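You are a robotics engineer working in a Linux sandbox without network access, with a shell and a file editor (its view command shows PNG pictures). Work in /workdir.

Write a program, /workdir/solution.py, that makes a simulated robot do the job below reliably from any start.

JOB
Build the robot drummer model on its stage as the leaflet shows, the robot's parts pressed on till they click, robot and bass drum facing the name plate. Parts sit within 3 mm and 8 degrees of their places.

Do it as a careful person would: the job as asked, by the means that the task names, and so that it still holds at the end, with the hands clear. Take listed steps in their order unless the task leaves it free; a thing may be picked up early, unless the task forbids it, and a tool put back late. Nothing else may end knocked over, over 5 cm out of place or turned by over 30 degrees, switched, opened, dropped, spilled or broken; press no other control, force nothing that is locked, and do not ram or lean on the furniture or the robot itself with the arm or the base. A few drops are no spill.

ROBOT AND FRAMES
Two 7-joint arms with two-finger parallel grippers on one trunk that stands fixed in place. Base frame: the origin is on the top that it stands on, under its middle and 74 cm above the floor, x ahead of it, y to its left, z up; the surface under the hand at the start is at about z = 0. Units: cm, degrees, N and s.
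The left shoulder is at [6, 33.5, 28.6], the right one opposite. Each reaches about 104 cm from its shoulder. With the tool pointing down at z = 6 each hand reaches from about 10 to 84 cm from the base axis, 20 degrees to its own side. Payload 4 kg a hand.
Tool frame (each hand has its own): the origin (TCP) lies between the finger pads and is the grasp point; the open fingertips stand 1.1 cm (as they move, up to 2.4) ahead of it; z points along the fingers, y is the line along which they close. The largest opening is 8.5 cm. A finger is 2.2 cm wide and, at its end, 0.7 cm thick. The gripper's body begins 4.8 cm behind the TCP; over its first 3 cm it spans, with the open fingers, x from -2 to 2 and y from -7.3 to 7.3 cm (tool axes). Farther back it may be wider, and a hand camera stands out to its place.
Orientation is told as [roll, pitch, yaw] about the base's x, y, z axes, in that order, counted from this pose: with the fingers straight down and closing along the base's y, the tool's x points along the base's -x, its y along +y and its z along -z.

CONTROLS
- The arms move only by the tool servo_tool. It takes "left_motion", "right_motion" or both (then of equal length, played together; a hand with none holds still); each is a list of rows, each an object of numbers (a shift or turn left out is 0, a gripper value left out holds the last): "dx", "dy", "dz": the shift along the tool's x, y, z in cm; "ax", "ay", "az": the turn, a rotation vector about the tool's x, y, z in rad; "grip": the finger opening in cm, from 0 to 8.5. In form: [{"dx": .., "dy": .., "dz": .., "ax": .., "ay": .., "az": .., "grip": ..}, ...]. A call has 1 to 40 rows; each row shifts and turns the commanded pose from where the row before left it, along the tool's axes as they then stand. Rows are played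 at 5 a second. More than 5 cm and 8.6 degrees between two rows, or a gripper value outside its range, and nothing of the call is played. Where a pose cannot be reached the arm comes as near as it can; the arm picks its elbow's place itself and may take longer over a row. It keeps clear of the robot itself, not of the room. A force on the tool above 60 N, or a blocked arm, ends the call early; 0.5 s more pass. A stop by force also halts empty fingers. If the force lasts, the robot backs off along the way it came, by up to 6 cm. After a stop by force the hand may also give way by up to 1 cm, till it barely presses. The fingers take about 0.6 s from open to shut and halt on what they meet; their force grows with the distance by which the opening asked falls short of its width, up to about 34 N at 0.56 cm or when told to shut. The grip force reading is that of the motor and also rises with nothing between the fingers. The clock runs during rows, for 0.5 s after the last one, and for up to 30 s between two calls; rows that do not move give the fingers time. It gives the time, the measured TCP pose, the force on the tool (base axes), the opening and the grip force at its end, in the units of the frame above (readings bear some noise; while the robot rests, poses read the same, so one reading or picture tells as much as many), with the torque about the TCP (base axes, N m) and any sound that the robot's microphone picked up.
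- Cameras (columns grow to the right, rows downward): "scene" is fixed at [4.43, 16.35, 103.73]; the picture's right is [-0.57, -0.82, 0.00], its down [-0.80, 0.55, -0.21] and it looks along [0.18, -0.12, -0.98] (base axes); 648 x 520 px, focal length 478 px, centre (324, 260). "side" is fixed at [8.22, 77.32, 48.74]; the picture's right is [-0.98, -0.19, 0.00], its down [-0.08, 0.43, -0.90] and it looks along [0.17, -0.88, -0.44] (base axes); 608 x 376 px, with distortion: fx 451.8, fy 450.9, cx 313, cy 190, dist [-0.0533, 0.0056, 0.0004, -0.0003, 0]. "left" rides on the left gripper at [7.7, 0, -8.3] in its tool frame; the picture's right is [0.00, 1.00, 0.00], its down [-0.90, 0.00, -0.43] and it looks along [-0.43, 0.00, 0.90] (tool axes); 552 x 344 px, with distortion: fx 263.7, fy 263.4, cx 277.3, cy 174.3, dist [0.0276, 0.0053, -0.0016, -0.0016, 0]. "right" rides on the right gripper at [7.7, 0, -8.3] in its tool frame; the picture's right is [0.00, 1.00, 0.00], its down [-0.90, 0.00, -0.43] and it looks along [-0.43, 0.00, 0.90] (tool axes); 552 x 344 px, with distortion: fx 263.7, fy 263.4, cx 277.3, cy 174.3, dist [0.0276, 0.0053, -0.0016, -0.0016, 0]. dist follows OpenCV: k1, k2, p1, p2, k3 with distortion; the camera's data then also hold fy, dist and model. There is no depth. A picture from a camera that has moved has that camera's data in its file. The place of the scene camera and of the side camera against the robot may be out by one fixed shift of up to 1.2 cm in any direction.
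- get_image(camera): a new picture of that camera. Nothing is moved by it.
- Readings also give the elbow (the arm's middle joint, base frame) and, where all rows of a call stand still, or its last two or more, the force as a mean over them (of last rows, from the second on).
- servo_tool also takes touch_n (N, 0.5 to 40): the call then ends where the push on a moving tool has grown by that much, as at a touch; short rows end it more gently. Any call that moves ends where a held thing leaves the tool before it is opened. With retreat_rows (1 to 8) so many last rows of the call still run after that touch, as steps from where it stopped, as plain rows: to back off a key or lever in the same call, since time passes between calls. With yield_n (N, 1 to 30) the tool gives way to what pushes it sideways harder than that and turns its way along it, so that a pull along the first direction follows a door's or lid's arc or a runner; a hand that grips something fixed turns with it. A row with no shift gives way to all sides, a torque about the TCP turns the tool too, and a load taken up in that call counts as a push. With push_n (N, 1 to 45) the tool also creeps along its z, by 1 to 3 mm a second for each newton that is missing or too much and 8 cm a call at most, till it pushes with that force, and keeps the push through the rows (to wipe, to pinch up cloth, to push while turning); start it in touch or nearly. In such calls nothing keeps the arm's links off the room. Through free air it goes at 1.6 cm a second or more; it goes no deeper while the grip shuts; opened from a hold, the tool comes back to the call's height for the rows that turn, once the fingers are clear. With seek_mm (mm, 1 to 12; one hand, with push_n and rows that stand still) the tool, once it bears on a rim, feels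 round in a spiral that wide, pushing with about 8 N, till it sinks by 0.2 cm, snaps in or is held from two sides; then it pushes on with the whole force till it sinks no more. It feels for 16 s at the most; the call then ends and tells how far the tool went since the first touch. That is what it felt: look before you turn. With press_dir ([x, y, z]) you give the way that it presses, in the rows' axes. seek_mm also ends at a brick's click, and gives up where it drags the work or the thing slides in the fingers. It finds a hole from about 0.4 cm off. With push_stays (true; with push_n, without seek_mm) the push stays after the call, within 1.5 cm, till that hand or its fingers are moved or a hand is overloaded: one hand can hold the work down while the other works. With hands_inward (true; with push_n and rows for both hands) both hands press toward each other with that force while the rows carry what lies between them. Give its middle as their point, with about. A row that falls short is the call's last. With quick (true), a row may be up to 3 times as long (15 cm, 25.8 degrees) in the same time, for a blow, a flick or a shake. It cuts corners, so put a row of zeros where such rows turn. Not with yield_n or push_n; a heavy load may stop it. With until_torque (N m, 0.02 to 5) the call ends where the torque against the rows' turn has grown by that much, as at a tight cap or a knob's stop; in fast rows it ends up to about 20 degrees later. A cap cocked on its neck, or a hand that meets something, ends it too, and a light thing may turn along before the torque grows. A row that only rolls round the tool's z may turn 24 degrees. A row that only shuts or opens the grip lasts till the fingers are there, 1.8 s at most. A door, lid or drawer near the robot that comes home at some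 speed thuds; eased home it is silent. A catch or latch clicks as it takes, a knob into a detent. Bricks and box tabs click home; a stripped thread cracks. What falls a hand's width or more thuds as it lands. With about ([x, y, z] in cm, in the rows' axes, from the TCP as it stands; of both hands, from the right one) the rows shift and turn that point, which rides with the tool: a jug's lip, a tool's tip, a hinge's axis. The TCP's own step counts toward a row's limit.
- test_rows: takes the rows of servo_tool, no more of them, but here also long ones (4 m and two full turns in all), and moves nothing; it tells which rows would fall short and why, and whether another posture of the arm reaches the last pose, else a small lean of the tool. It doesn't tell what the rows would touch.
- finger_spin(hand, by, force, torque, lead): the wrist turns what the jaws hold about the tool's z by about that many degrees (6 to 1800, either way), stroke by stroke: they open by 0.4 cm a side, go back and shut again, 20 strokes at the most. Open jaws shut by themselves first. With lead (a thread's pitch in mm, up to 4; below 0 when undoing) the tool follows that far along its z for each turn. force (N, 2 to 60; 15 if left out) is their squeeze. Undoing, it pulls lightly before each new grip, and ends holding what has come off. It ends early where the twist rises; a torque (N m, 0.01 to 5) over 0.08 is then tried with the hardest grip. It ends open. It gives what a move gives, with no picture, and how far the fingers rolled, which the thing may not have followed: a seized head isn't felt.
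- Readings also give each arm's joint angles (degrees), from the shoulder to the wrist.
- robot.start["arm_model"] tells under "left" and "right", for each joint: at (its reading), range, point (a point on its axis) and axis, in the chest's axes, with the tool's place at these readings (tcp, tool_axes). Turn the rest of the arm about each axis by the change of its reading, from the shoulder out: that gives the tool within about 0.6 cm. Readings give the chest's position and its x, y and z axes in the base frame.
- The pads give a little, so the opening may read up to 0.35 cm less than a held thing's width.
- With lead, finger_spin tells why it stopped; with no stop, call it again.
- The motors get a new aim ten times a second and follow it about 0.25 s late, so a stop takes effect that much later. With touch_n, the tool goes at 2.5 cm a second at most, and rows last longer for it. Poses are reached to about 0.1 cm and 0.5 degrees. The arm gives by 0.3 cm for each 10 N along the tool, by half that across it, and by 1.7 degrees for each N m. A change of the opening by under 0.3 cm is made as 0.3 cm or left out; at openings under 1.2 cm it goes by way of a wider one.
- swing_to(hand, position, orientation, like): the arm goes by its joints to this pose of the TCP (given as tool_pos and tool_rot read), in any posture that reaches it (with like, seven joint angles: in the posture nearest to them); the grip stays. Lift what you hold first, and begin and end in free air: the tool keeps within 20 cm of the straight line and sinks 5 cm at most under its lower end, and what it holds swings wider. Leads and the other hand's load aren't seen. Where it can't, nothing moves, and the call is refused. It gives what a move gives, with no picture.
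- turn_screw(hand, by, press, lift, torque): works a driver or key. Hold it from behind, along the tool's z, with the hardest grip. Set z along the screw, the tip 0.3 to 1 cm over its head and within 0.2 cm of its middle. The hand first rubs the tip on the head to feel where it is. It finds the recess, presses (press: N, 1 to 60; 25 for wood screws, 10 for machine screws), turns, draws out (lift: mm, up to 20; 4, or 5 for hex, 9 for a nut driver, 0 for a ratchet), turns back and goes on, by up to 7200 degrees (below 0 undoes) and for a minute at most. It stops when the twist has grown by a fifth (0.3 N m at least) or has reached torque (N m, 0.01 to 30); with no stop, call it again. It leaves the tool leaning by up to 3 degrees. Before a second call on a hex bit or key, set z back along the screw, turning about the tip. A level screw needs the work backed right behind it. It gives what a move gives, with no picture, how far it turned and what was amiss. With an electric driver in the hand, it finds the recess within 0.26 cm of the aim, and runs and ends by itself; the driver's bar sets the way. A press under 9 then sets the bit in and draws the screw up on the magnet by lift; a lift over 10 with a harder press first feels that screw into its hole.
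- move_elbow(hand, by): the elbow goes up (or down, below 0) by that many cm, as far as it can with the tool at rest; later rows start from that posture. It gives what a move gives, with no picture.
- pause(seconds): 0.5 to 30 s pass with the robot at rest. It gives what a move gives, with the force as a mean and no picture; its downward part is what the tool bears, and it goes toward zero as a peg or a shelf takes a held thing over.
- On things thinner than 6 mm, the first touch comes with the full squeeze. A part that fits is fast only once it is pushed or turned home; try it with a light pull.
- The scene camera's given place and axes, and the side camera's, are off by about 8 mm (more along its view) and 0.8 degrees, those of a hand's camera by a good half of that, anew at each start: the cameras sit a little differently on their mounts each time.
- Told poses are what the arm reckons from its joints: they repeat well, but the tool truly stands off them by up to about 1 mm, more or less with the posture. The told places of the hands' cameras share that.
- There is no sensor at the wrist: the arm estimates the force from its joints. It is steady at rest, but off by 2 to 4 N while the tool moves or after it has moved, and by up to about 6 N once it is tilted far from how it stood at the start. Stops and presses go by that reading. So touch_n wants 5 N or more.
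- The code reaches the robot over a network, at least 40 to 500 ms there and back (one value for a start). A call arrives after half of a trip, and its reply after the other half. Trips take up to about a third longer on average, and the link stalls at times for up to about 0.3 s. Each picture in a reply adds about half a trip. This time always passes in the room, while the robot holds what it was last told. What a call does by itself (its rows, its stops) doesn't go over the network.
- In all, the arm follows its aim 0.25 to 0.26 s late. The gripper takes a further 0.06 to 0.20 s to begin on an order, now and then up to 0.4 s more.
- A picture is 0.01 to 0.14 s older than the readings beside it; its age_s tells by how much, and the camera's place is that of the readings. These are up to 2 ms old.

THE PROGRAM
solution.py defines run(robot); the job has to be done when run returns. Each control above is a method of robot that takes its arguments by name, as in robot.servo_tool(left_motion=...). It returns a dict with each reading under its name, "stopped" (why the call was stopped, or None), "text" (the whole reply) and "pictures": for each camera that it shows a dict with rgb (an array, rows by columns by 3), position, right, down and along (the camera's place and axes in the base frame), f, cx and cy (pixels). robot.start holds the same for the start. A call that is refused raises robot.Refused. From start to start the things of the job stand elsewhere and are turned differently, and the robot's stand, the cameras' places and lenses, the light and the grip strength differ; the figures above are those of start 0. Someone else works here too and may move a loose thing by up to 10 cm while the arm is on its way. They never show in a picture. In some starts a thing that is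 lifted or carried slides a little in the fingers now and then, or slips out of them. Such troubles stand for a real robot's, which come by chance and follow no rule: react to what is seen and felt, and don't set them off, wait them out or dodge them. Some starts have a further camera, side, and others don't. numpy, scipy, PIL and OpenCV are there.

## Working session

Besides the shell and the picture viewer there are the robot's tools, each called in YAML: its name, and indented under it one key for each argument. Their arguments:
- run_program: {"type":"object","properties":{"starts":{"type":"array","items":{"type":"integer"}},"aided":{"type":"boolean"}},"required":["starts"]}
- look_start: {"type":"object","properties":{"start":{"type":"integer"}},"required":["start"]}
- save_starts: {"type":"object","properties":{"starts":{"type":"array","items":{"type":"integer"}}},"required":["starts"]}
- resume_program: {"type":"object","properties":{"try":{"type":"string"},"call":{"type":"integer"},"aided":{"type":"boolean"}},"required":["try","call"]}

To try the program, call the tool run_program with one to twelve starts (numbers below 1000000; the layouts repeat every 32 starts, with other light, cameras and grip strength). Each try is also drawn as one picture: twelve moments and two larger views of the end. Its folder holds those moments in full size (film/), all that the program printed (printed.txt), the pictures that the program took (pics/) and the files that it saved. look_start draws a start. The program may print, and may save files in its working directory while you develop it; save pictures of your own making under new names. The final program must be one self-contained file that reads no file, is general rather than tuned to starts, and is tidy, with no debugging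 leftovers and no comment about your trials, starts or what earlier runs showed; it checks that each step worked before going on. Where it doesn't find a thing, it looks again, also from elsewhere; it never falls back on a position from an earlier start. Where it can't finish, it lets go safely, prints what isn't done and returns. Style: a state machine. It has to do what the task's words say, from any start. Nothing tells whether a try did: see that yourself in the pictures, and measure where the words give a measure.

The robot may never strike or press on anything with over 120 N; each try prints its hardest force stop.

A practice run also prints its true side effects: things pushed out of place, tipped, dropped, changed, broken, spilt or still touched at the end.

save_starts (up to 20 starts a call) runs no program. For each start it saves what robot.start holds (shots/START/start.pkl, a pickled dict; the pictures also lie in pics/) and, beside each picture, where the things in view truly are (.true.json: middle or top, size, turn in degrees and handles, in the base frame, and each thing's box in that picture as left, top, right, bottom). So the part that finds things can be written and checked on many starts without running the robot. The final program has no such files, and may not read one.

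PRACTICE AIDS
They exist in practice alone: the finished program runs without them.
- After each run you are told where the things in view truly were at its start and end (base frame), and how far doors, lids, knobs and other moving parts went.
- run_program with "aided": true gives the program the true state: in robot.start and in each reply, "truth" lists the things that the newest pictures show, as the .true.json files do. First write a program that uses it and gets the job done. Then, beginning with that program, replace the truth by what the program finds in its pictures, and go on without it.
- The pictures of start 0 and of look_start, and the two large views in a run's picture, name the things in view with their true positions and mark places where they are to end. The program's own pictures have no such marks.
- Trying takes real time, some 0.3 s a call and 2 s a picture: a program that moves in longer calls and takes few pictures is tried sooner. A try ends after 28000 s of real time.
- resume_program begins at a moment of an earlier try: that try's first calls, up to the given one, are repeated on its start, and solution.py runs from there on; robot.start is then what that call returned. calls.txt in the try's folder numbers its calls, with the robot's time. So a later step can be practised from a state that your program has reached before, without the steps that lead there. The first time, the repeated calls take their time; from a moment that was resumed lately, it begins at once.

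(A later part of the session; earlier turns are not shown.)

run_program:
  starts: [12,44,76]

```text
start 12: the program ran to its end; ended at 120 s after 50 calls; force stops 0; side effects: none; picture: runs/011_start12/film.png
truly, at the start (base frame, cm): model stage middle [37.3, -2.5, 2.2], turned -90.0 degrees; model bass drum middle [42.8, 17.5, 5.3], turned -90.0 degrees; small model tom middle [14.2, 12.3, 1.4], turned 15.0 degrees; large model tom middle [19.2, 31.8, 2.7], turned 151.0 degrees; model floor tom middle [43.3, 30.0, 3.5], turned -90.0 degrees; model snare drum middle [11.3, 23.5, 2.5], turned -129.0 degrees; model cymbal stand middle [33.3, 14.5, 6.3], turned -90.0 degrees; large model cymbal middle [22.9, 6.0, 1.7], turned -90.0 degrees; model cymbal stand middle [45.3, -19.5, 6.3], turned -90.0 degrees; small model cymbal middle [17.6, -11.2, 1.4], turned -29.0 degrees; seated robot legs middle [43.3, -35.5, 3.7], turned -90.0 degrees; robot torso middle [43.8, -27.0, 3.6], turned -90.0 degrees; robot arm middle [15.4, -24.6, 0.6], turned -58.0 degrees; robot arm middle [28.2, -29.0, 2.4], turned -90.0 degrees; robot head middle [28.3, -36.5, 2.2], turned -90.0 degrees; drummer leaflet middle [62.5, -2.9, 13.3], turned -92.0 degrees
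truly, at the end (base frame, cm): model stage middle [37.5, -3.2, 2.2], turned -92.0 degrees; model bass drum middle [42.8, 17.5, 5.3], turned -90.0 degrees; small model tom middle [14.2, 12.3, 1.4], turned 15.0 degrees; large model tom middle [19.2, 31.8, 2.7], turned 151.0 degrees; model floor tom middle [43.3, 30.0, 3.5], turned -90.0 degrees; model snare drum middle [11.3, 23.5, 2.5], turned -129.0 degrees; model cymbal stand middle [33.3, 14.5, 6.3], turned -90.0 degrees; large model cymbal middle [22.9, 6.0, 1.7], turned -90.0 degrees; model cymbal stand middle [45.3, -19.5, 6.3], turned -90.0 degrees; small model cymbal middle [17.6, -11.2, 1.4], turned -28.0 degrees; seated robot legs middle [41.8, -3.3, 5.3], turned -92.0 degrees; robot torso middle [43.3, -3.4, 9.8], turned -92.0 degrees; robot arm middle [15.4, -24.6, 0.6], turned -58.0 degrees; robot arm middle [39.6, -7.5, 3.1], turned -11.0 degrees; robot head middle [43.3, -3.4, 12.8], turned -90.0 degrees; green project board middle [34.3, -2.5, 0.5], turned -90.0 degrees
e first touch: [0.14, -0.27, -0.76]', 'stopped in row 3 (right hand): it sank and bears again, or is held from two sides; the commanded pose is now t'] ['stopped', 'text', 'clock', 'the right tool went since the first touch', 'stopped in row 3 (right hand)', 'pictures']
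push18 44.3 [43.13, -2.5, 11.73] [-0.5, -0.1, -90.0] F [-4.8, -3.2, 17.6] [-3.92, -2.67, 15.0] w 2.81 ['heard: snap'] ['stopped', 'text', 'clock', 'heard', 'pictures']
push28 46.1 [43.14, -2.49, 11.73] [-0.4, -0.1, -90.0] F [-7.6, -5.8, 29.3] [-7.14, -5.42, 26.89] w 2.81 [] ['stopped', 'text', 'clock', 'pictures']
wall 58.9472930431366
grip 57.2 [28.85, -29.07, 3.49] [-0.3, 0.2, -0.4] F [-0.9, -0.3, -1.4] [-0.89, -0.21, -1.53] w 1.19 [] ['stopped', 'text', 'clock', 'pictures']
hover 62.6 [41.3, -5.5, 13.55] [0.2, 0.0, 0.0] F [-0.7, 0.3, -0.7] None w 1.19 [] ['stopped', 'text', 'clock', 'pictures']
goal [41.2, -5.6, 12.3]
seek10 70.3 [41.14, -6.08, 12.87] [0.2, -0.7, -0.8] F [-1.5, -0.5, -0.4] [-1.9, -1.25, 6.31] w 1.19 ['the right tool went since the first touch: [-0.23, -0.56, -0.6]', 'stopped in row 3 (right hand): it sank and bears again, or is held from two sides; the commanded pose is now t'] ['stopped', 'text', 'clock', 'the right tool went since the first touch', 'stopped in row 3 (right hand)', 'pictures']
push18 72.2 [41.14, -6.08, 12.84] [0.5, -1.3, -0.7] F [-5.4, -5.5, 18.0] [-4.94, -4.91, 15.44] w 1.19 [] ['stopped', 'text', 'clock', 'pictures']
push28 74.0 [41.15, -6.07, 12.83] [0.7, -1.5, -0.7] F [-7.5, -7.9, 26.7] [-7.61, -7.99, 26.44] w 1.19 [] ['stopped', 'text', 'clock', 'pictures']
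wall 91.08054614067078
grip 86.0 [28.26, -36.5, 3.82] [-0.3, -0.1, -90.2] F [-1.5, -0.1, -1.9] [-1.56, -0.12, -1.94] w 2.61 [] ['stopped', 'text', 'clock', 'pictures']
hover 91.7 [43.34, -2.65, 15.83] [0.0, 0.3, -89.8] F [-0.7, 0.1, -1.1] None w 2.61 [] ['stopped', 'text', 'clock', 'pictures']
goal [43.1, -2.5, 14.5]
seek10 108.2 [43.28, -3.38, 14.75] [0.8, -0.3, -90.1] F [7.9, 3.6, 6.6] [-1.33, 0.4, 6.12] w 2.61 ['the right tool went since the first touch: [-0.06, -0.76, -0.49]'] ['stopped', 'text', 'clock', 'the right tool went since the first touch', 'pictures']
push18 110.0 [43.25, -3.37, 14.35] [0.9, -0.5, -90.2] F [6.2, -0.7, 18.0] [6.91, 0.47, 13.72] w 2.61 ['heard: snap'] ['stopped', 'text', 'clock', 'heard', 'pictures']
push28 111.8 [43.24, -3.36, 14.34] [0.9, -0.4, -90.1] F [4.4, -1.7, 27.8] [4.63, -1.87, 26.51] w 2.61 [] ['stopped', 'text', 'clock', 'pictures']
wall 149.137859582901

start 44: the program ran to its end; ended at 114 s after 50 calls; force stops 0; side effects: none; picture: runs/011_start44/film.png
truly, at the start (base frame, cm): model stage middle [37.3, -2.5, 2.2], turned -90.0 degrees; model bass drum middle [42.8, 17.5, 5.3], turned -90.0 degrees; small model tom middle [14.2, 12.3, 1.4], turned 15.0 degrees; large model tom middle [19.2, 31.8, 2.7], turned 151.0 degrees; model floor tom middle [43.3, 30.0, 3.5], turned -90.0 degrees; model snare drum middle [11.3, 23.5, 2.5], turned -129.0 degrees; model cymbal stand middle [33.3, 14.5, 6.3], turned -90.0 degrees; large model cymbal middle [22.9, 6.0, 1.7], turned -90.0 degrees; model cymbal stand middle [45.3, -19.5, 6.3], turned -90.0 degrees; small model cymbal middle [17.6, -11.2, 1.4], turned -29.0 degrees; seated robot legs middle [43.3, -35.5, 3.7], turned -90.0 degrees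; robot torso middle [43.8, -27.0, 3.6], turned -90.0 degrees; robot arm middle [15.4, -24.6, 0.6], turned -58.0 degrees; robot arm middle [28.2, -29.0, 2.4], turned -90.0 degrees; robot head middle [28.3, -36.5, 2.2], turned -90.0 degrees; green project board middle [34.3, -2.5, 0.5], turned -90.0 degrees
truly, at the end (base frame, cm): model stage middle [37.2, -3.0, 2.2], turned -91.0 degrees; model bass drum middle [42.8, 17.5, 5.3], turned -90.0 degrees; small model tom middle [14.2, 12.3, 1.4], turned 15.0 degrees; large model tom middle [19.2, 31.8, 2.7], turned 151.0 degrees; model floor tom middle [43.3, 30.0, 3.5], turned -90.0 degrees; model snare drum middle [11.3, 23.5, 2.5], turned -129.0 degrees; model cymbal stand middle [33.3, 14.5, 6.3], turned -90.0 degrees; large model cymbal middle [22.9, 6.0, 1.7], turned -90.0 degrees; model cymbal stand middle [45.3, -19.5, 6.3], turned -90.0 degrees; small model cymbal middle [17.6, -11.2, 1.4], turned -28.0 degrees; seated robot legs middle [41.6, -3.1, 5.3], turned -91.0 degrees; robot torso middle [43.0, -3.1, 9.8], turned -91.0 degrees; robot arm middle [15.4, -24.6, 0.6], turned -58.0 degrees; robot arm middle [39.8, -6.1, 5.5], turned -71.0 degrees; robot head middle [43.0, -3.1, 12.8], turned -90.0 degrees; green project board middle [34.3, -2.5, 0.5], turned -90.0 degrees
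ce the first touch: [0.24, -0.04, -0.76]', 'stopped in row 3 (right hand): it sank and bears again, or is held from two sides; the commanded pose is now t'] ['stopped', 'text', 'clock', 'the right tool went since the first touch', 'stopped in row 3 (right hand)', 'pictures']
push18 40.6 [43.13, -2.41, 11.73] [-0.5, -0.3, -90.0] F [-4.7, -3.1, 17.8] [-4.19, -2.67, 15.57] w 2.81 [] ['stopped', 'text', 'clock', 'pictures']
push28 42.4 [43.12, -2.41, 11.61] [-0.5, -0.4, -90.0] F [-6.7, -4.9, 27.7] [-6.63, -4.75, 26.21] w 2.81 ['heard: snap'] ['stopped', 'text', 'clock', 'heard', 'pictures']
wall 57.96025562286377
grip 52.1 [28.94, -29.01, 3.48] [-0.3, 0.2, 0.1] F [0.8, -0.3, 1.3] [0.29, -0.07, 1.54] w 1.18 [] ['stopped', 'text', 'clock', 'pictures']
hover 57.2 [41.27, -5.52, 13.6] [0.0, -0.1, 0.0] F [0.1, -0.3, 3.1] None w 1.18 [] ['stopped', 'text', 'clock', 'pictures']
goal [41.2, -5.6, 12.3]
seek10 64.2 [41.41, -6.11, 12.92] [0.3, -0.3, 0.2] F [0.4, 0.8, 3.1] [-1.91, -1.0, 10.01] w 1.18 ['the right tool went since the first touch: [0.07, -0.59, -0.59]', 'stopped in row 3 (right hand): it sank and bears again, or is held from two sides; the commanded pose is now t'] ['stopped', 'text', 'clock', 'the right tool went since the first touch', 'stopped in row 3 (right hand)', 'pictures']
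push18 65.9 [41.41, -6.12, 12.89] [0.6, -0.7, 0.2] F [-3.7, -2.0, 17.1] [-3.35, -1.91, 15.9] w 1.18 [] ['stopped', 'text', 'clock', 'pictures']
push28 67.7 [41.43, -6.11, 12.88] [0.8, -0.9, 0.3] F [-6.7, -4.7, 29.5] [-6.21, -4.38, 27.03] w 1.18 [] ['stopped', 'text', 'clock', 'pictures']
wall 89.40905666351318
grip 80.6 [28.38, -36.47, 3.84] [-0.1, -0.4, -89.6] F [-3.1, -0.8, 2.1] [-3.11, -0.31, 2.76] w 2.59 [] ['stopped', 'text', 'clock', 'pictures']
hover 85.8 [43.3, -2.58, 15.81] [0.1, 0.0, -90.1] F [-1.2, -0.5, 1.0] None w 2.59 [] ['stopped', 'text', 'clock', 'pictures']
goal [43.1, -2.5, 14.5]
seek10 103.4 [42.97, -3.03, 14.86] [0.5, -0.1, -90.4] F [1.1, 3.2, 12.0] [-1.47, 0.65, 9.06] w 2.59 ['the right tool went since the first touch: [-0.37, -0.46, -0.5]'] ['stopped', 'text', 'clock', 'the right tool went since the first touch', 'pictures']
push18 105.1 [42.98, -3.01, 14.43] [0.4, -0.2, -90.4] F [-1.7, 1.7, 17.6] [-0.58, 2.46, 14.17] w 2.59 ['heard: snap'] ['stopped', 'text', 'clock', 'heard', 'pictures']
push28 106.9 [42.99, -2.98, 14.41] [0.5, -0.2, -90.4] F [-3.7, -1.1, 29.0] [-2.86, -0.5, 26.63] w 2.59 [] ['stopped', 'text', 'clock', 'pictures']
wall 155.4012417793274

start 76: the program ran to its end; ended at 112 s after 50 calls; force stops 0; side effects: none; picture: runs/011_start76/film.png
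truly, at the start (base frame, cm): model stage middle [37.3, -2.5, 2.2], turned -90.0 degrees; model bass drum middle [42.8, 17.5, 5.3], turned -90.0 degrees; small model tom middle [14.2, 12.3, 1.4], turned 15.0 degrees; large model tom middle [19.2, 31.8, 2.7], turned 151.0 degrees; model floor tom middle [43.3, 30.0, 3.5], turned -90.0 degrees; model snare drum middle [11.3, 23.5, 2.5], turned -129.0 degrees; model cymbal stand middle [33.3, 14.5, 6.3], turned -90.0 degrees; large model cymbal middle [22.9, 6.0, 1.7], turned -90.0 degrees; model cymbal stand middle [45.3, -19.5, 6.3], turned -90.0 degrees; small model cymbal middle [17.6, -11.2, 1.4], turned -29.0 degrees; seated robot legs middle [43.3, -35.5, 3.7], turned -90.0 degrees; robot torso middle [43.8, -27.0, 3.6], turned -90.0 degrees; robot arm middle [15.4, -24.6, 0.6], turned -58.0 degrees; robot arm middle [28.2, -29.0, 2.4], turned -90.0 degrees; robot head middle [28.3, -36.5, 2.2], turned -90.0 degrees; drummer leaflet middle [62.5, -2.9, 13.3], turned -92.0 degrees
truly, at the end (base frame, cm): model stage middle [37.3, -2.4, 2.2], turned -90.0 degrees; model bass drum middle [42.8, 17.5, 5.3], turned -90.0 degrees; small model tom middle [14.2, 12.3, 1.4], turned 15.0 degrees; large model tom middle [19.2, 31.8, 2.7], turned 151.0 degrees; model floor tom middle [43.3, 30.0, 3.5], turned -90.0 degrees; model snare drum middle [11.3, 23.5, 2.5], turned -129.0 degrees; model cymbal stand middle [33.3, 14.5, 6.3], turned -90.0 degrees; large model cymbal middle [22.9, 6.0, 1.7], turned -90.0 degrees; model cymbal stand middle [45.3, -19.5, 6.3], turned -90.0 degrees; small model cymbal middle [17.6, -11.2, 1.4], turned -28.0 degrees; seated robot legs middle [41.7, -2.4, 5.3], turned -90.0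 degrees; robot torso middle [43.1, -2.4, 9.8], turned -90.0 degrees; robot arm middle [15.4, -24.6, 0.6], turned -58.0 degrees; robot arm middle [43.3, -7.7, 3.1], turned -53.0 degrees; robot head middle [43.1, -2.4, 12.8], turned -90.0 degrees; green project board middle [34.3, -2.5, 0.5], turned -90.0 degrees
right tool went since the first touch: [0.08, -0.23, -0.77]', 'stopped in row 3 (right hand): it sank and bears again, or is held from two sides; the commanded pose is now t'] ['stopped', 'text', 'clock', 'the right tool went since the first touch', 'stopped in row 3 (right hand)', 'pictures']
push18 38.6 [43.12, -2.45, 11.84] [0.4, -0.5, -90.2] F [-2.9, -2.7, 17.6] [-2.56, -2.2, 15.07] w 2.8 [] ['stopped', 'text', 'clock', 'pictures']
push28 40.3 [43.14, -2.46, 11.74] [0.3, -0.5, -90.1] F [-6.0, -5.8, 29.0] [-5.29, -5.06, 26.02] w 2.8 ['heard: snap'] ['stopped', 'text', 'clock', 'heard', 'pictures']
wall 59.2742919921875
grip 49.4 [28.83, -29.07, 3.51] [-0.4, 0.3, -0.1] F [0.6, 0.5, -1.1] [0.58, 0.54, -1.12] w 1.2 [] ['stopped', 'text', 'clock', 'pictures']
hover 54.9 [41.35, -5.46, 13.6] [-0.2, 0.2, 0.3] F [0.5, 1.4, -0.1] None w 1.2 [] ['stopped', 'text', 'clock', 'pictures']
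goal [41.2, -5.6, 12.3]
seek10 61.6 [41.63, -6.09, 12.93] [0.5, -0.3, 0.2] F [-0.2, 0.2, -0.2] [-1.16, -0.99, 6.77] w 1.2 ['the right tool went since the first touch: [0.3, -0.54, -0.6]', 'stopped in row 3 (right hand): it sank and bears again, or is held from two sides; the commanded pose is now t'] ['stopped', 'text', 'clock', 'the right tool went since the first touch', 'stopped in row 3 (right hand)', 'pictures']
push18 63.2 [41.63, -6.1, 12.91] [0.7, -0.7, 0.3] F [-4.0, -3.8, 18.3] [-3.67, -3.45, 15.96] w 1.2 [] ['stopped', 'text', 'clock', 'pictures']
push28 64.9 [41.64, -6.1, 12.89] [0.9, -0.9, 0.3] F [-5.8, -5.8, 27.2] [-5.7, -5.8, 26.56] w 1.2 [] ['stopped', 'text', 'clock', 'pictures']
wall 90.67948460578918
grip 77.1 [28.28, -36.53, 3.75] [-0.6, 0.0, -89.8] F [1.2, -0.1, 0.3] [1.16, -0.04, 0.25] w 2.6 [] ['stopped', 'text', 'clock', 'pictures']
hover 83.4 [43.29, -2.44, 15.7] [-0.1, -0.1, -90.0] F [0.8, 0.6, -0.4] None w 2.6 [] ['stopped', 'text', 'clock', 'pictures']
goal [43.1, -2.5, 14.5]
seek10 101.2 [43.11, -2.3, 14.75] [0.2, -0.8, -91.1] F [-0.2, 0.3, 9.0] [-0.55, -0.09, 7.44] w 2.6 ['the right tool went since the first touch: [-0.21, 0.13, -0.5]'] ['stopped', 'text', 'clock', 'the right tool went since the first touch', 'pictures']
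push18 102.9 [43.12, -2.28, 14.34] [0.4, -0.7, -90.1] F [-2.0, -2.7, 17.3] [-1.3, -1.51, 13.65] w 2.6 ['heard: snap'] ['stopped', 'text', 'clock', 'heard', 'pictures']
push28 104.5 [43.13, -2.27, 14.32] [0.5, -0.8, -90.1] F [-3.8, -5.2, 27.3] [-3.68, -5.0, 26.61] w 2.6 [] ['stopped', 'text', 'clock', 'pictures']
wall 151.39799904823303
```

```bash
cd /workdir; ls runs; sed -e "s/\['stopped', 'text', 'clock', 'pictures'\]//" runs/011*/printed.txt | cut -c1-360; tail -qn1 runs/01[23]*/printed.txt
```

```text
003_start14
004_start14
005_start14
006_start14
007_start14
008_start14
009_start14
010_start13
011_start12
011_start44
011_start76
grip 4.8 [44.65, -35.51, 6.55] [-0.1, 0.0, 0.0] F [-0.5, 0.4, -0.2] [-0.61, 0.47, -0.4] w 3.6 [] 
hover 10.9 [43.3, -2.4, 9.4] [0.1, 0.0, -0.1] F [-0.8, -0.6, -2.1] None w 3.6 [] 
goal [43.1, -2.5, 8.1]
seek10 16.6 [42.95, -2.53, 8.25] [-0.2, -0.2, 0.0] F [-1.8, -0.3, -0.9] [-0.94, -0.6, 5.0] w 3.6 ['the right tool went since the first touch: [-0.39, -0.14, -0.76]', 'stopped in row 3 (right hand): it sank and bears again, or is held from two sides; the commanded pose is now t'] ['stopped', 'text', 'clock', 'the right tool went since the first touch', 'stopp
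push18 18.4 [43.0, -2.54, 8.14] [-0.2, -0.2, 0.0] F [-5.0, -4.6, 18.6] [-4.59, -4.12, 14.68] w 3.6 ['heard: snap'] ['stopped', 'text', 'clock', 'heard', 'pictures']
push28 20.2 [43.01, -2.52, 8.13] [-0.2, -0.3, 0.0] F [-6.4, -6.1, 25.7] [-6.42, -6.98, 26.46] w 3.6 [] 
wall 29.829687118530273
grip 31.6 [43.68, -26.99, 5.56] [-0.2, -0.1, -89.6] F [-0.8, 0.0, -1.1] [-0.78, -0.06, -1.46] w 2.81 [] 
hover 37.1 [42.93, -2.31, 13.1] [0.0, 0.0, -90.1] F [-1.9, -0.1, -1.3] None w 2.81 [] 
goal [43.1, -2.5, 11.8]
seek10 42.5 [43.09, -2.59, 11.84] [-0.4, 0.1, -90.0] F [-1.2, 0.3, -0.2] [-1.87, -1.12, 5.35] w 2.81 ['the right tool went since the first touch: [0.14, -0.27, -0.76]', 'stopped in row 3 (right hand): it sank and bears again, or is held from two sides; the commanded pose is now t'] ['stopped', 'text', 'clock', 'the right tool went since the first touch', 'st
push18 44.3 [43.13, -2.5, 11.73] [-0.5, -0.1, -90.0] F [-4.8, -3.2, 17.6] [-3.92, -2.67, 15.0] w 2.81 ['heard: snap'] ['stopped', 'text', 'clock', 'heard', 'pictures']
push28 46.1 [43.14, -2.49, 11.73] [-0.4, -0.1, -90.0] F [-7.6, -5.8, 29.3] [-7.14, -5.42, 26.89] w 2.81 [] 
wall 58.9472930431366
grip 57.2 [28.85, -29.07, 3.49] [-0.3, 0.2, -0.4] F [-0.9, -0.3, -1.4] [-0.89, -0.21, -1.53] w 1.19 [] 
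hover 62.6 [41.3, -5.5, 13.55] [0.2, 0.0, 0.0] F [-0.7, 0.3, -0.7] None w 1.19 [] 
goal [41.2, -5.6, 12.3]
seek10 70.3 [41.14, -6.08, 12.87] [0.2, -0.7, -0.8] F [-1.5, -0.5, -0.4] [-1.9, -1.25, 6.31] w 1.19 ['the right tool went since the first touch: [-0.23, -0.56, -0.6]', 'stopped in row 3 (right hand): it sank and bears again, or is held from two sides; the commanded pose is now t'] ['stopped', 'text', 'clock', 'the right tool went since the first touch', 'sto
push18 72.2 [41.14, -6.08, 12.84] [0.5, -1.3, -0.7] F [-5.4, -5.5, 18.0] [-4.94, -4.91, 15.44] w 1.19 [] 
push28 74.0 [41.15, -6.07, 12.83] [0.7, -1.5, -0.7] F [-7.5, -7.9, 26.7] [-7.61, -7.99, 26.44] w 1.19 [] 
wall 91.08054614067078
grip 86.0 [28.26, -36.5, 3.82] [-0.3, -0.1, -90.2] F [-1.5, -0.1, -1.9] [-1.56, -0.12, -1.94] w 2.61 [] 
hover 91.7 [43.34, -2.65, 15.83] [0.0, 0.3, -89.8] F [-0.7, 0.1, -1.1] None w 2.61 [] 
goal [43.1, -2.5, 14.5]
seek10 108.2 [43.28, -3.38, 14.75] [0.8, -0.3, -90.1] F [7.9, 3.6, 6.6] [-1.33, 0.4, 6.12] w 2.61 ['the right tool went since the first touch: [-0.06, -0.76, -0.49]'] ['stopped', 'text', 'clock', 'the right tool went since the first touch', 'pictures']
push18 110.0 [43.25, -3.37, 14.35] [0.9, -0.5, -90.2] F [6.2, -0.7, 18.0] [6.91, 0.47, 13.72] w 2.61 ['heard: snap'] ['stopped', 'text', 'clock', 'heard', 'pictures']
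push28 111.8 [43.24, -3.36, 14.34] [0.9, -0.4, -90.1] F [4.4, -1.7, 27.8] [4.63, -1.87, 26.51] w 2.61 [] 
wall 149.137859582901
grip 5.4 [44.69, -35.48, 6.57] [0.0, 0.0, 0.0] F [0.1, -1.6, 1.9] [-0.04, -1.6, 2.06] w 3.59 [] 
hover 10.4 [43.35, -2.33, 9.43] [0.0, -0.1, 0.0] F [-1.1, 0.8, 2.1] None w 3.59 [] 
goal [43.1, -2.5, 8.1]
seek10 15.7 [42.97, -2.41, 8.29] [-0.7, 0.3, 0.2] F [-1.3, -1.2, 3.7] [-0.61, 0.96, 7.92] w 3.59 ['the right tool went since the first touch: [-0.32, -0.07, -0.76]', 'stopped in row 3 (right hand): it sank and bears again, or is held from two sides; the commanded pose is now t'] ['stopped', 'text', 'clock', 'the right tool went since the first touch', 'stopp
push18 17.4 [43.02, -2.38, 8.25] [-0.9, 0.2, 0.2] F [-4.0, -3.6, 18.0] [-3.74, -3.33, 15.77] w 3.59 [] 
push28 19.2 [43.01, -2.43, 8.16] [-0.8, 0.1, 0.3] F [-6.4, -7.1, 27.7] [-6.17, -6.83, 26.6] w 3.59 ['heard: snap'] ['stopped', 'text', 'clock', 'heard', 'pictures']
wall 29.87965750694275
grip 29.6 [43.82, -26.98, 5.42] [-0.2, -0.1, -90.0] F [-1.0, -0.9, 0.5] [-0.9, -0.74, 0.48] w 2.81 [] 
hover 34.4 [42.89, -2.34, 13.18] [0.1, 0.2, -90.0] F [-1.5, -0.6, 1.2] None w 2.81 [] 
goal [43.1, -2.5, 11.8]
seek10 38.9 [43.1, -2.41, 11.77] [-0.6, -0.4, -90.0] F [-1.3, 0.2, 2.9] [-1.9, 0.04, 7.81] w 2.81 ['the right tool went since the first touch: [0.24, -0.04, -0.76]', 'stopped in row 3 (right hand): it sank and bears again, or is held from two sides; the commanded pose is now t'] ['stopped', 'text', 'clock', 'the right tool went since the first touch', 'stopp
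push18 40.6 [43.13, -2.41, 11.73] [-0.5, -0.3, -90.0] F [-4.7, -3.1, 17.8] [-4.19, -2.67, 15.57] w 2.81 [] 
push28 42.4 [43.12, -2.41, 11.61] [-0.5, -0.4, -90.0] F [-6.7, -4.9, 27.7] [-6.63, -4.75, 26.21] w 2.81 ['heard: snap'] ['stopped', 'text', 'clock', 'heard', 'pictures']
wall 57.96025562286377
grip 52.1 [28.94, -29.01, 3.48] [-0.3, 0.2, 0.1] F [0.8, -0.3, 1.3] [0.29, -0.07, 1.54] w 1.18 [] 
hover 57.2 [41.27, -5.52, 13.6] [0.0, -0.1, 0.0] F [0.1, -0.3, 3.1] None w 1.18 [] 
goal [41.2, -5.6, 12.3]
seek10 64.2 [41.41, -6.11, 12.92] [0.3, -0.3, 0.2] F [0.4, 0.8, 3.1] [-1.91, -1.0, 10.01] w 1.18 ['the right tool went since the first touch: [0.07, -0.59, -0.59]', 'stopped in row 3 (right hand): it sank and bears again, or is held from two sides; the commanded pose is now t'] ['stopped', 'text', 'clock', 'the right tool went since the first touch', 'stoppe
push18 65.9 [41.41, -6.12, 12.89] [0.6, -0.7, 0.2] F [-3.7, -2.0, 17.1] [-3.35, -1.91, 15.9] w 1.18 [] 
push28 67.7 [41.43, -6.11, 12.88] [0.8, -0.9, 0.3] F [-6.7, -4.7, 29.5] [-6.21, -4.38, 27.03] w 1.18 [] 
wall 89.40905666351318
grip 80.6 [28.38, -36.47, 3.84] [-0.1, -0.4, -89.6] F [-3.1, -0.8, 2.1] [-3.11, -0.31, 2.76] w 2.59 [] 
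hover 85.8 [43.3, -2.58, 15.81] [0.1, 0.0, -90.1] F [-1.2, -0.5, 1.0] None w 2.59 [] 
goal [43.1, -2.5, 14.5]
seek10 103.4 [42.97, -3.03, 14.86] [0.5, -0.1, -90.4] F [1.1, 3.2, 12.0] [-1.47, 0.65, 9.06] w 2.59 ['the right tool went since the first touch: [-0.37, -0.46, -0.5]'] ['stopped', 'text', 'clock', 'the right tool went since the first touch', 'pictures']
push18 105.1 [42.98, -3.01, 14.43] [0.4, -0.2, -90.4] F [-1.7, 1.7, 17.6] [-0.58, 2.46, 14.17] w 2.59 ['heard: snap'] ['stopped', 'text', 'clock', 'heard', 'pictures']
push28 106.9 [42.99, -2.98, 14.41] [0.5, -0.2, -90.4] F [-3.7, -1.1, 29.0] [-2.86, -0.5, 26.63] w 2.59 [] 
wall 155.4012417793274
grip 4.6 [44.75, -35.53, 6.51] [-0.1, 0.3, -0.1] F [0.2, 0.5, 0.3] [-0.43, 0.97, 0.06] w 3.6 [] 
hover 9.6 [43.32, -2.4, 9.45] [0.2, -0.2, -0.3] F [-0.8, 0.0, -0.6] None w 3.6 [] 
goal [43.1, -2.5, 8.1]
seek10 14.9 [42.92, -2.39, 8.25] [-0.6, -0.4, 0.0] F [0.4, -0.9, 1.5] [-0.59, -0.67, 5.92] w 3.6 ['the right tool went since the first touch: [-0.35, 0.05, -0.76]', 'stopped in row 3 (right hand): it sank and bears again, or is held from two sides; the commanded pose is now t'] ['stopped', 'text', 'clock', 'the right tool went since the first touch', 'stoppe
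push18 16.5 [42.97, -2.44, 8.09] [-0.5, -0.3, -0.1] F [-3.3, -5.4, 18.0] [-2.56, -4.17, 14.78] w 3.6 ['heard: snap'] ['stopped', 'text', 'clock', 'heard', 'pictures']
push28 18.2 [42.98, -2.43, 8.09] [-0.5, -0.4, -0.1] F [-5.6, -6.7, 27.2] [-5.44, -6.82, 26.55] w 3.6 [] 
wall 31.078152894973755
grip 27.6 [43.83, -27.04, 5.54] [0.1, -0.4, -90.2] F [-0.4, 1.0, 0.3] [-0.27, 1.1, 0.33] w 2.8 [] 
hover 32.1 [42.97, -2.28, 13.11] [0.1, 0.0, -89.7] F [-0.1, -0.8, 0.2] None w 2.8 [] 
goal [43.1, -2.5, 11.8]
seek10 37.0 [43.07, -2.51, 11.88] [0.3, -0.5, -90.2] F [0.7, 0.7, 1.1] [-0.03, -0.54, 5.89] w 2.8 ['the right tool went since the first touch: [0.08, -0.23, -0.77]', 'stopped in row 3 (right hand): it sank and bears again, or is held from two sides; the commanded pose is now t'] ['stopped', 'text', 'clock', 'the right tool went since the first touch', 'stopp
push18 38.6 [43.12, -2.45, 11.84] [0.4, -0.5, -90.2] F [-2.9, -2.7, 17.6] [-2.56, -2.2, 15.07] w 2.8 [] 
push28 40.3 [43.14, -2.46, 11.74] [0.3, -0.5, -90.1] F [-6.0, -5.8, 29.0] [-5.29, -5.06, 26.02] w 2.8 ['heard: snap'] ['stopped', 'text', 'clock', 'heard', 'pictures']
wall 59.2742919921875
grip 49.4 [28.83, -29.07, 3.51] [-0.4, 0.3, -0.1] F [0.6, 0.5, -1.1] [0.58, 0.54, -1.12] w 1.2 [] 
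hover 54.9 [41.35, -5.46, 13.6] [-0.2, 0.2, 0.3] F [0.5, 1.4, -0.1] None w 1.2 [] 
goal [41.2, -5.6, 12.3]
seek10 61.6 [41.63, -6.09, 12.93] [0.5, -0.3, 0.2] F [-0.2, 0.2, -0.2] [-1.16, -0.99, 6.77] w 1.2 ['the right tool went since the first touch: [0.3, -0.54, -0.6]', 'stopped in row 3 (right hand): it sank and bears again, or is held from two sides; the commanded pose is now t'] ['stopped', 'text', 'clock', 'the right tool went since the first touch', 'stopped
push18 63.2 [41.63, -6.1, 12.91] [0.7, -0.7, 0.3] F [-4.0, -3.8, 18.3] [-3.67, -3.45, 15.96] w 1.2 [] 
push28 64.9 [41.64, -6.1, 12.89] [0.9, -0.9, 0.3] F [-5.8, -5.8, 27.2] [-5.7, -5.8, 26.56] w 1.2 [] 
wall 90.67948460578918
grip 77.1 [28.28, -36.53, 3.75] [-0.6, 0.0, -89.8] F [1.2, -0.1, 0.3] [1.16, -0.04, 0.25] w 2.6 [] 
hover 83.4 [43.29, -2.44, 15.7] [-0.1, -0.1, -90.0] F [0.8, 0.6, -0.4] None w 2.6 [] 
goal [43.1, -2.5, 14.5]
seek10 101.2 [43.11, -2.3, 14.75] [0.2, -0.8, -91.1] F [-0.2, 0.3, 9.0] [-0.55, -0.09, 7.44] w 2.6 ['the right tool went since the first touch: [-0.21, 0.13, -0.5]'] ['stopped', 'text', 'clock', 'the right tool went since the first touch', 'pictures']
push18 102.9 [43.12, -2.28, 14.34] [0.4, -0.7, -90.1] F [-2.0, -2.7, 17.3] [-1.3, -1.51, 13.65] w 2.6 ['heard: snap'] ['stopped', 'text', 'clock', 'heard', 'pictures']
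push28 104.5 [43.13, -2.27, 14.32] [0.5, -0.8, -90.1] F [-3.8, -5.2, 27.3] [-3.68, -5.0, 26.61] w 2.6 [] 
wall 151.39799904823303tail: cannot open 'runs/01[23]*/printed.txt' for reading: No such file or directory
```

```bash
cd /workdir; ls; ls dev runs tmp | head -100; wc -l dev/*.py
```

```text
dev
pics
runs
shots
solution.py
start0
tmp
dev:
base0.py
cal0.py
cam.py
kin0.py
mont.py
ortho.py
pm.py
truth.py

runs:
003_start14
004_start14
005_start14
006_start14
007_start14
008_start14
009_start14
010_start13
011_start12
011_start44
011_start76

tmp:
a.png
b.png
cal14.pkl
   44 dev/base0.py
   58 dev/cal0.py
    8 dev/cam.py
   82 dev/kin0.py
   14 dev/mont.py
   14 dev/ortho.py
    9 dev/pm.py
    7 dev/truth.py
  236 total
```

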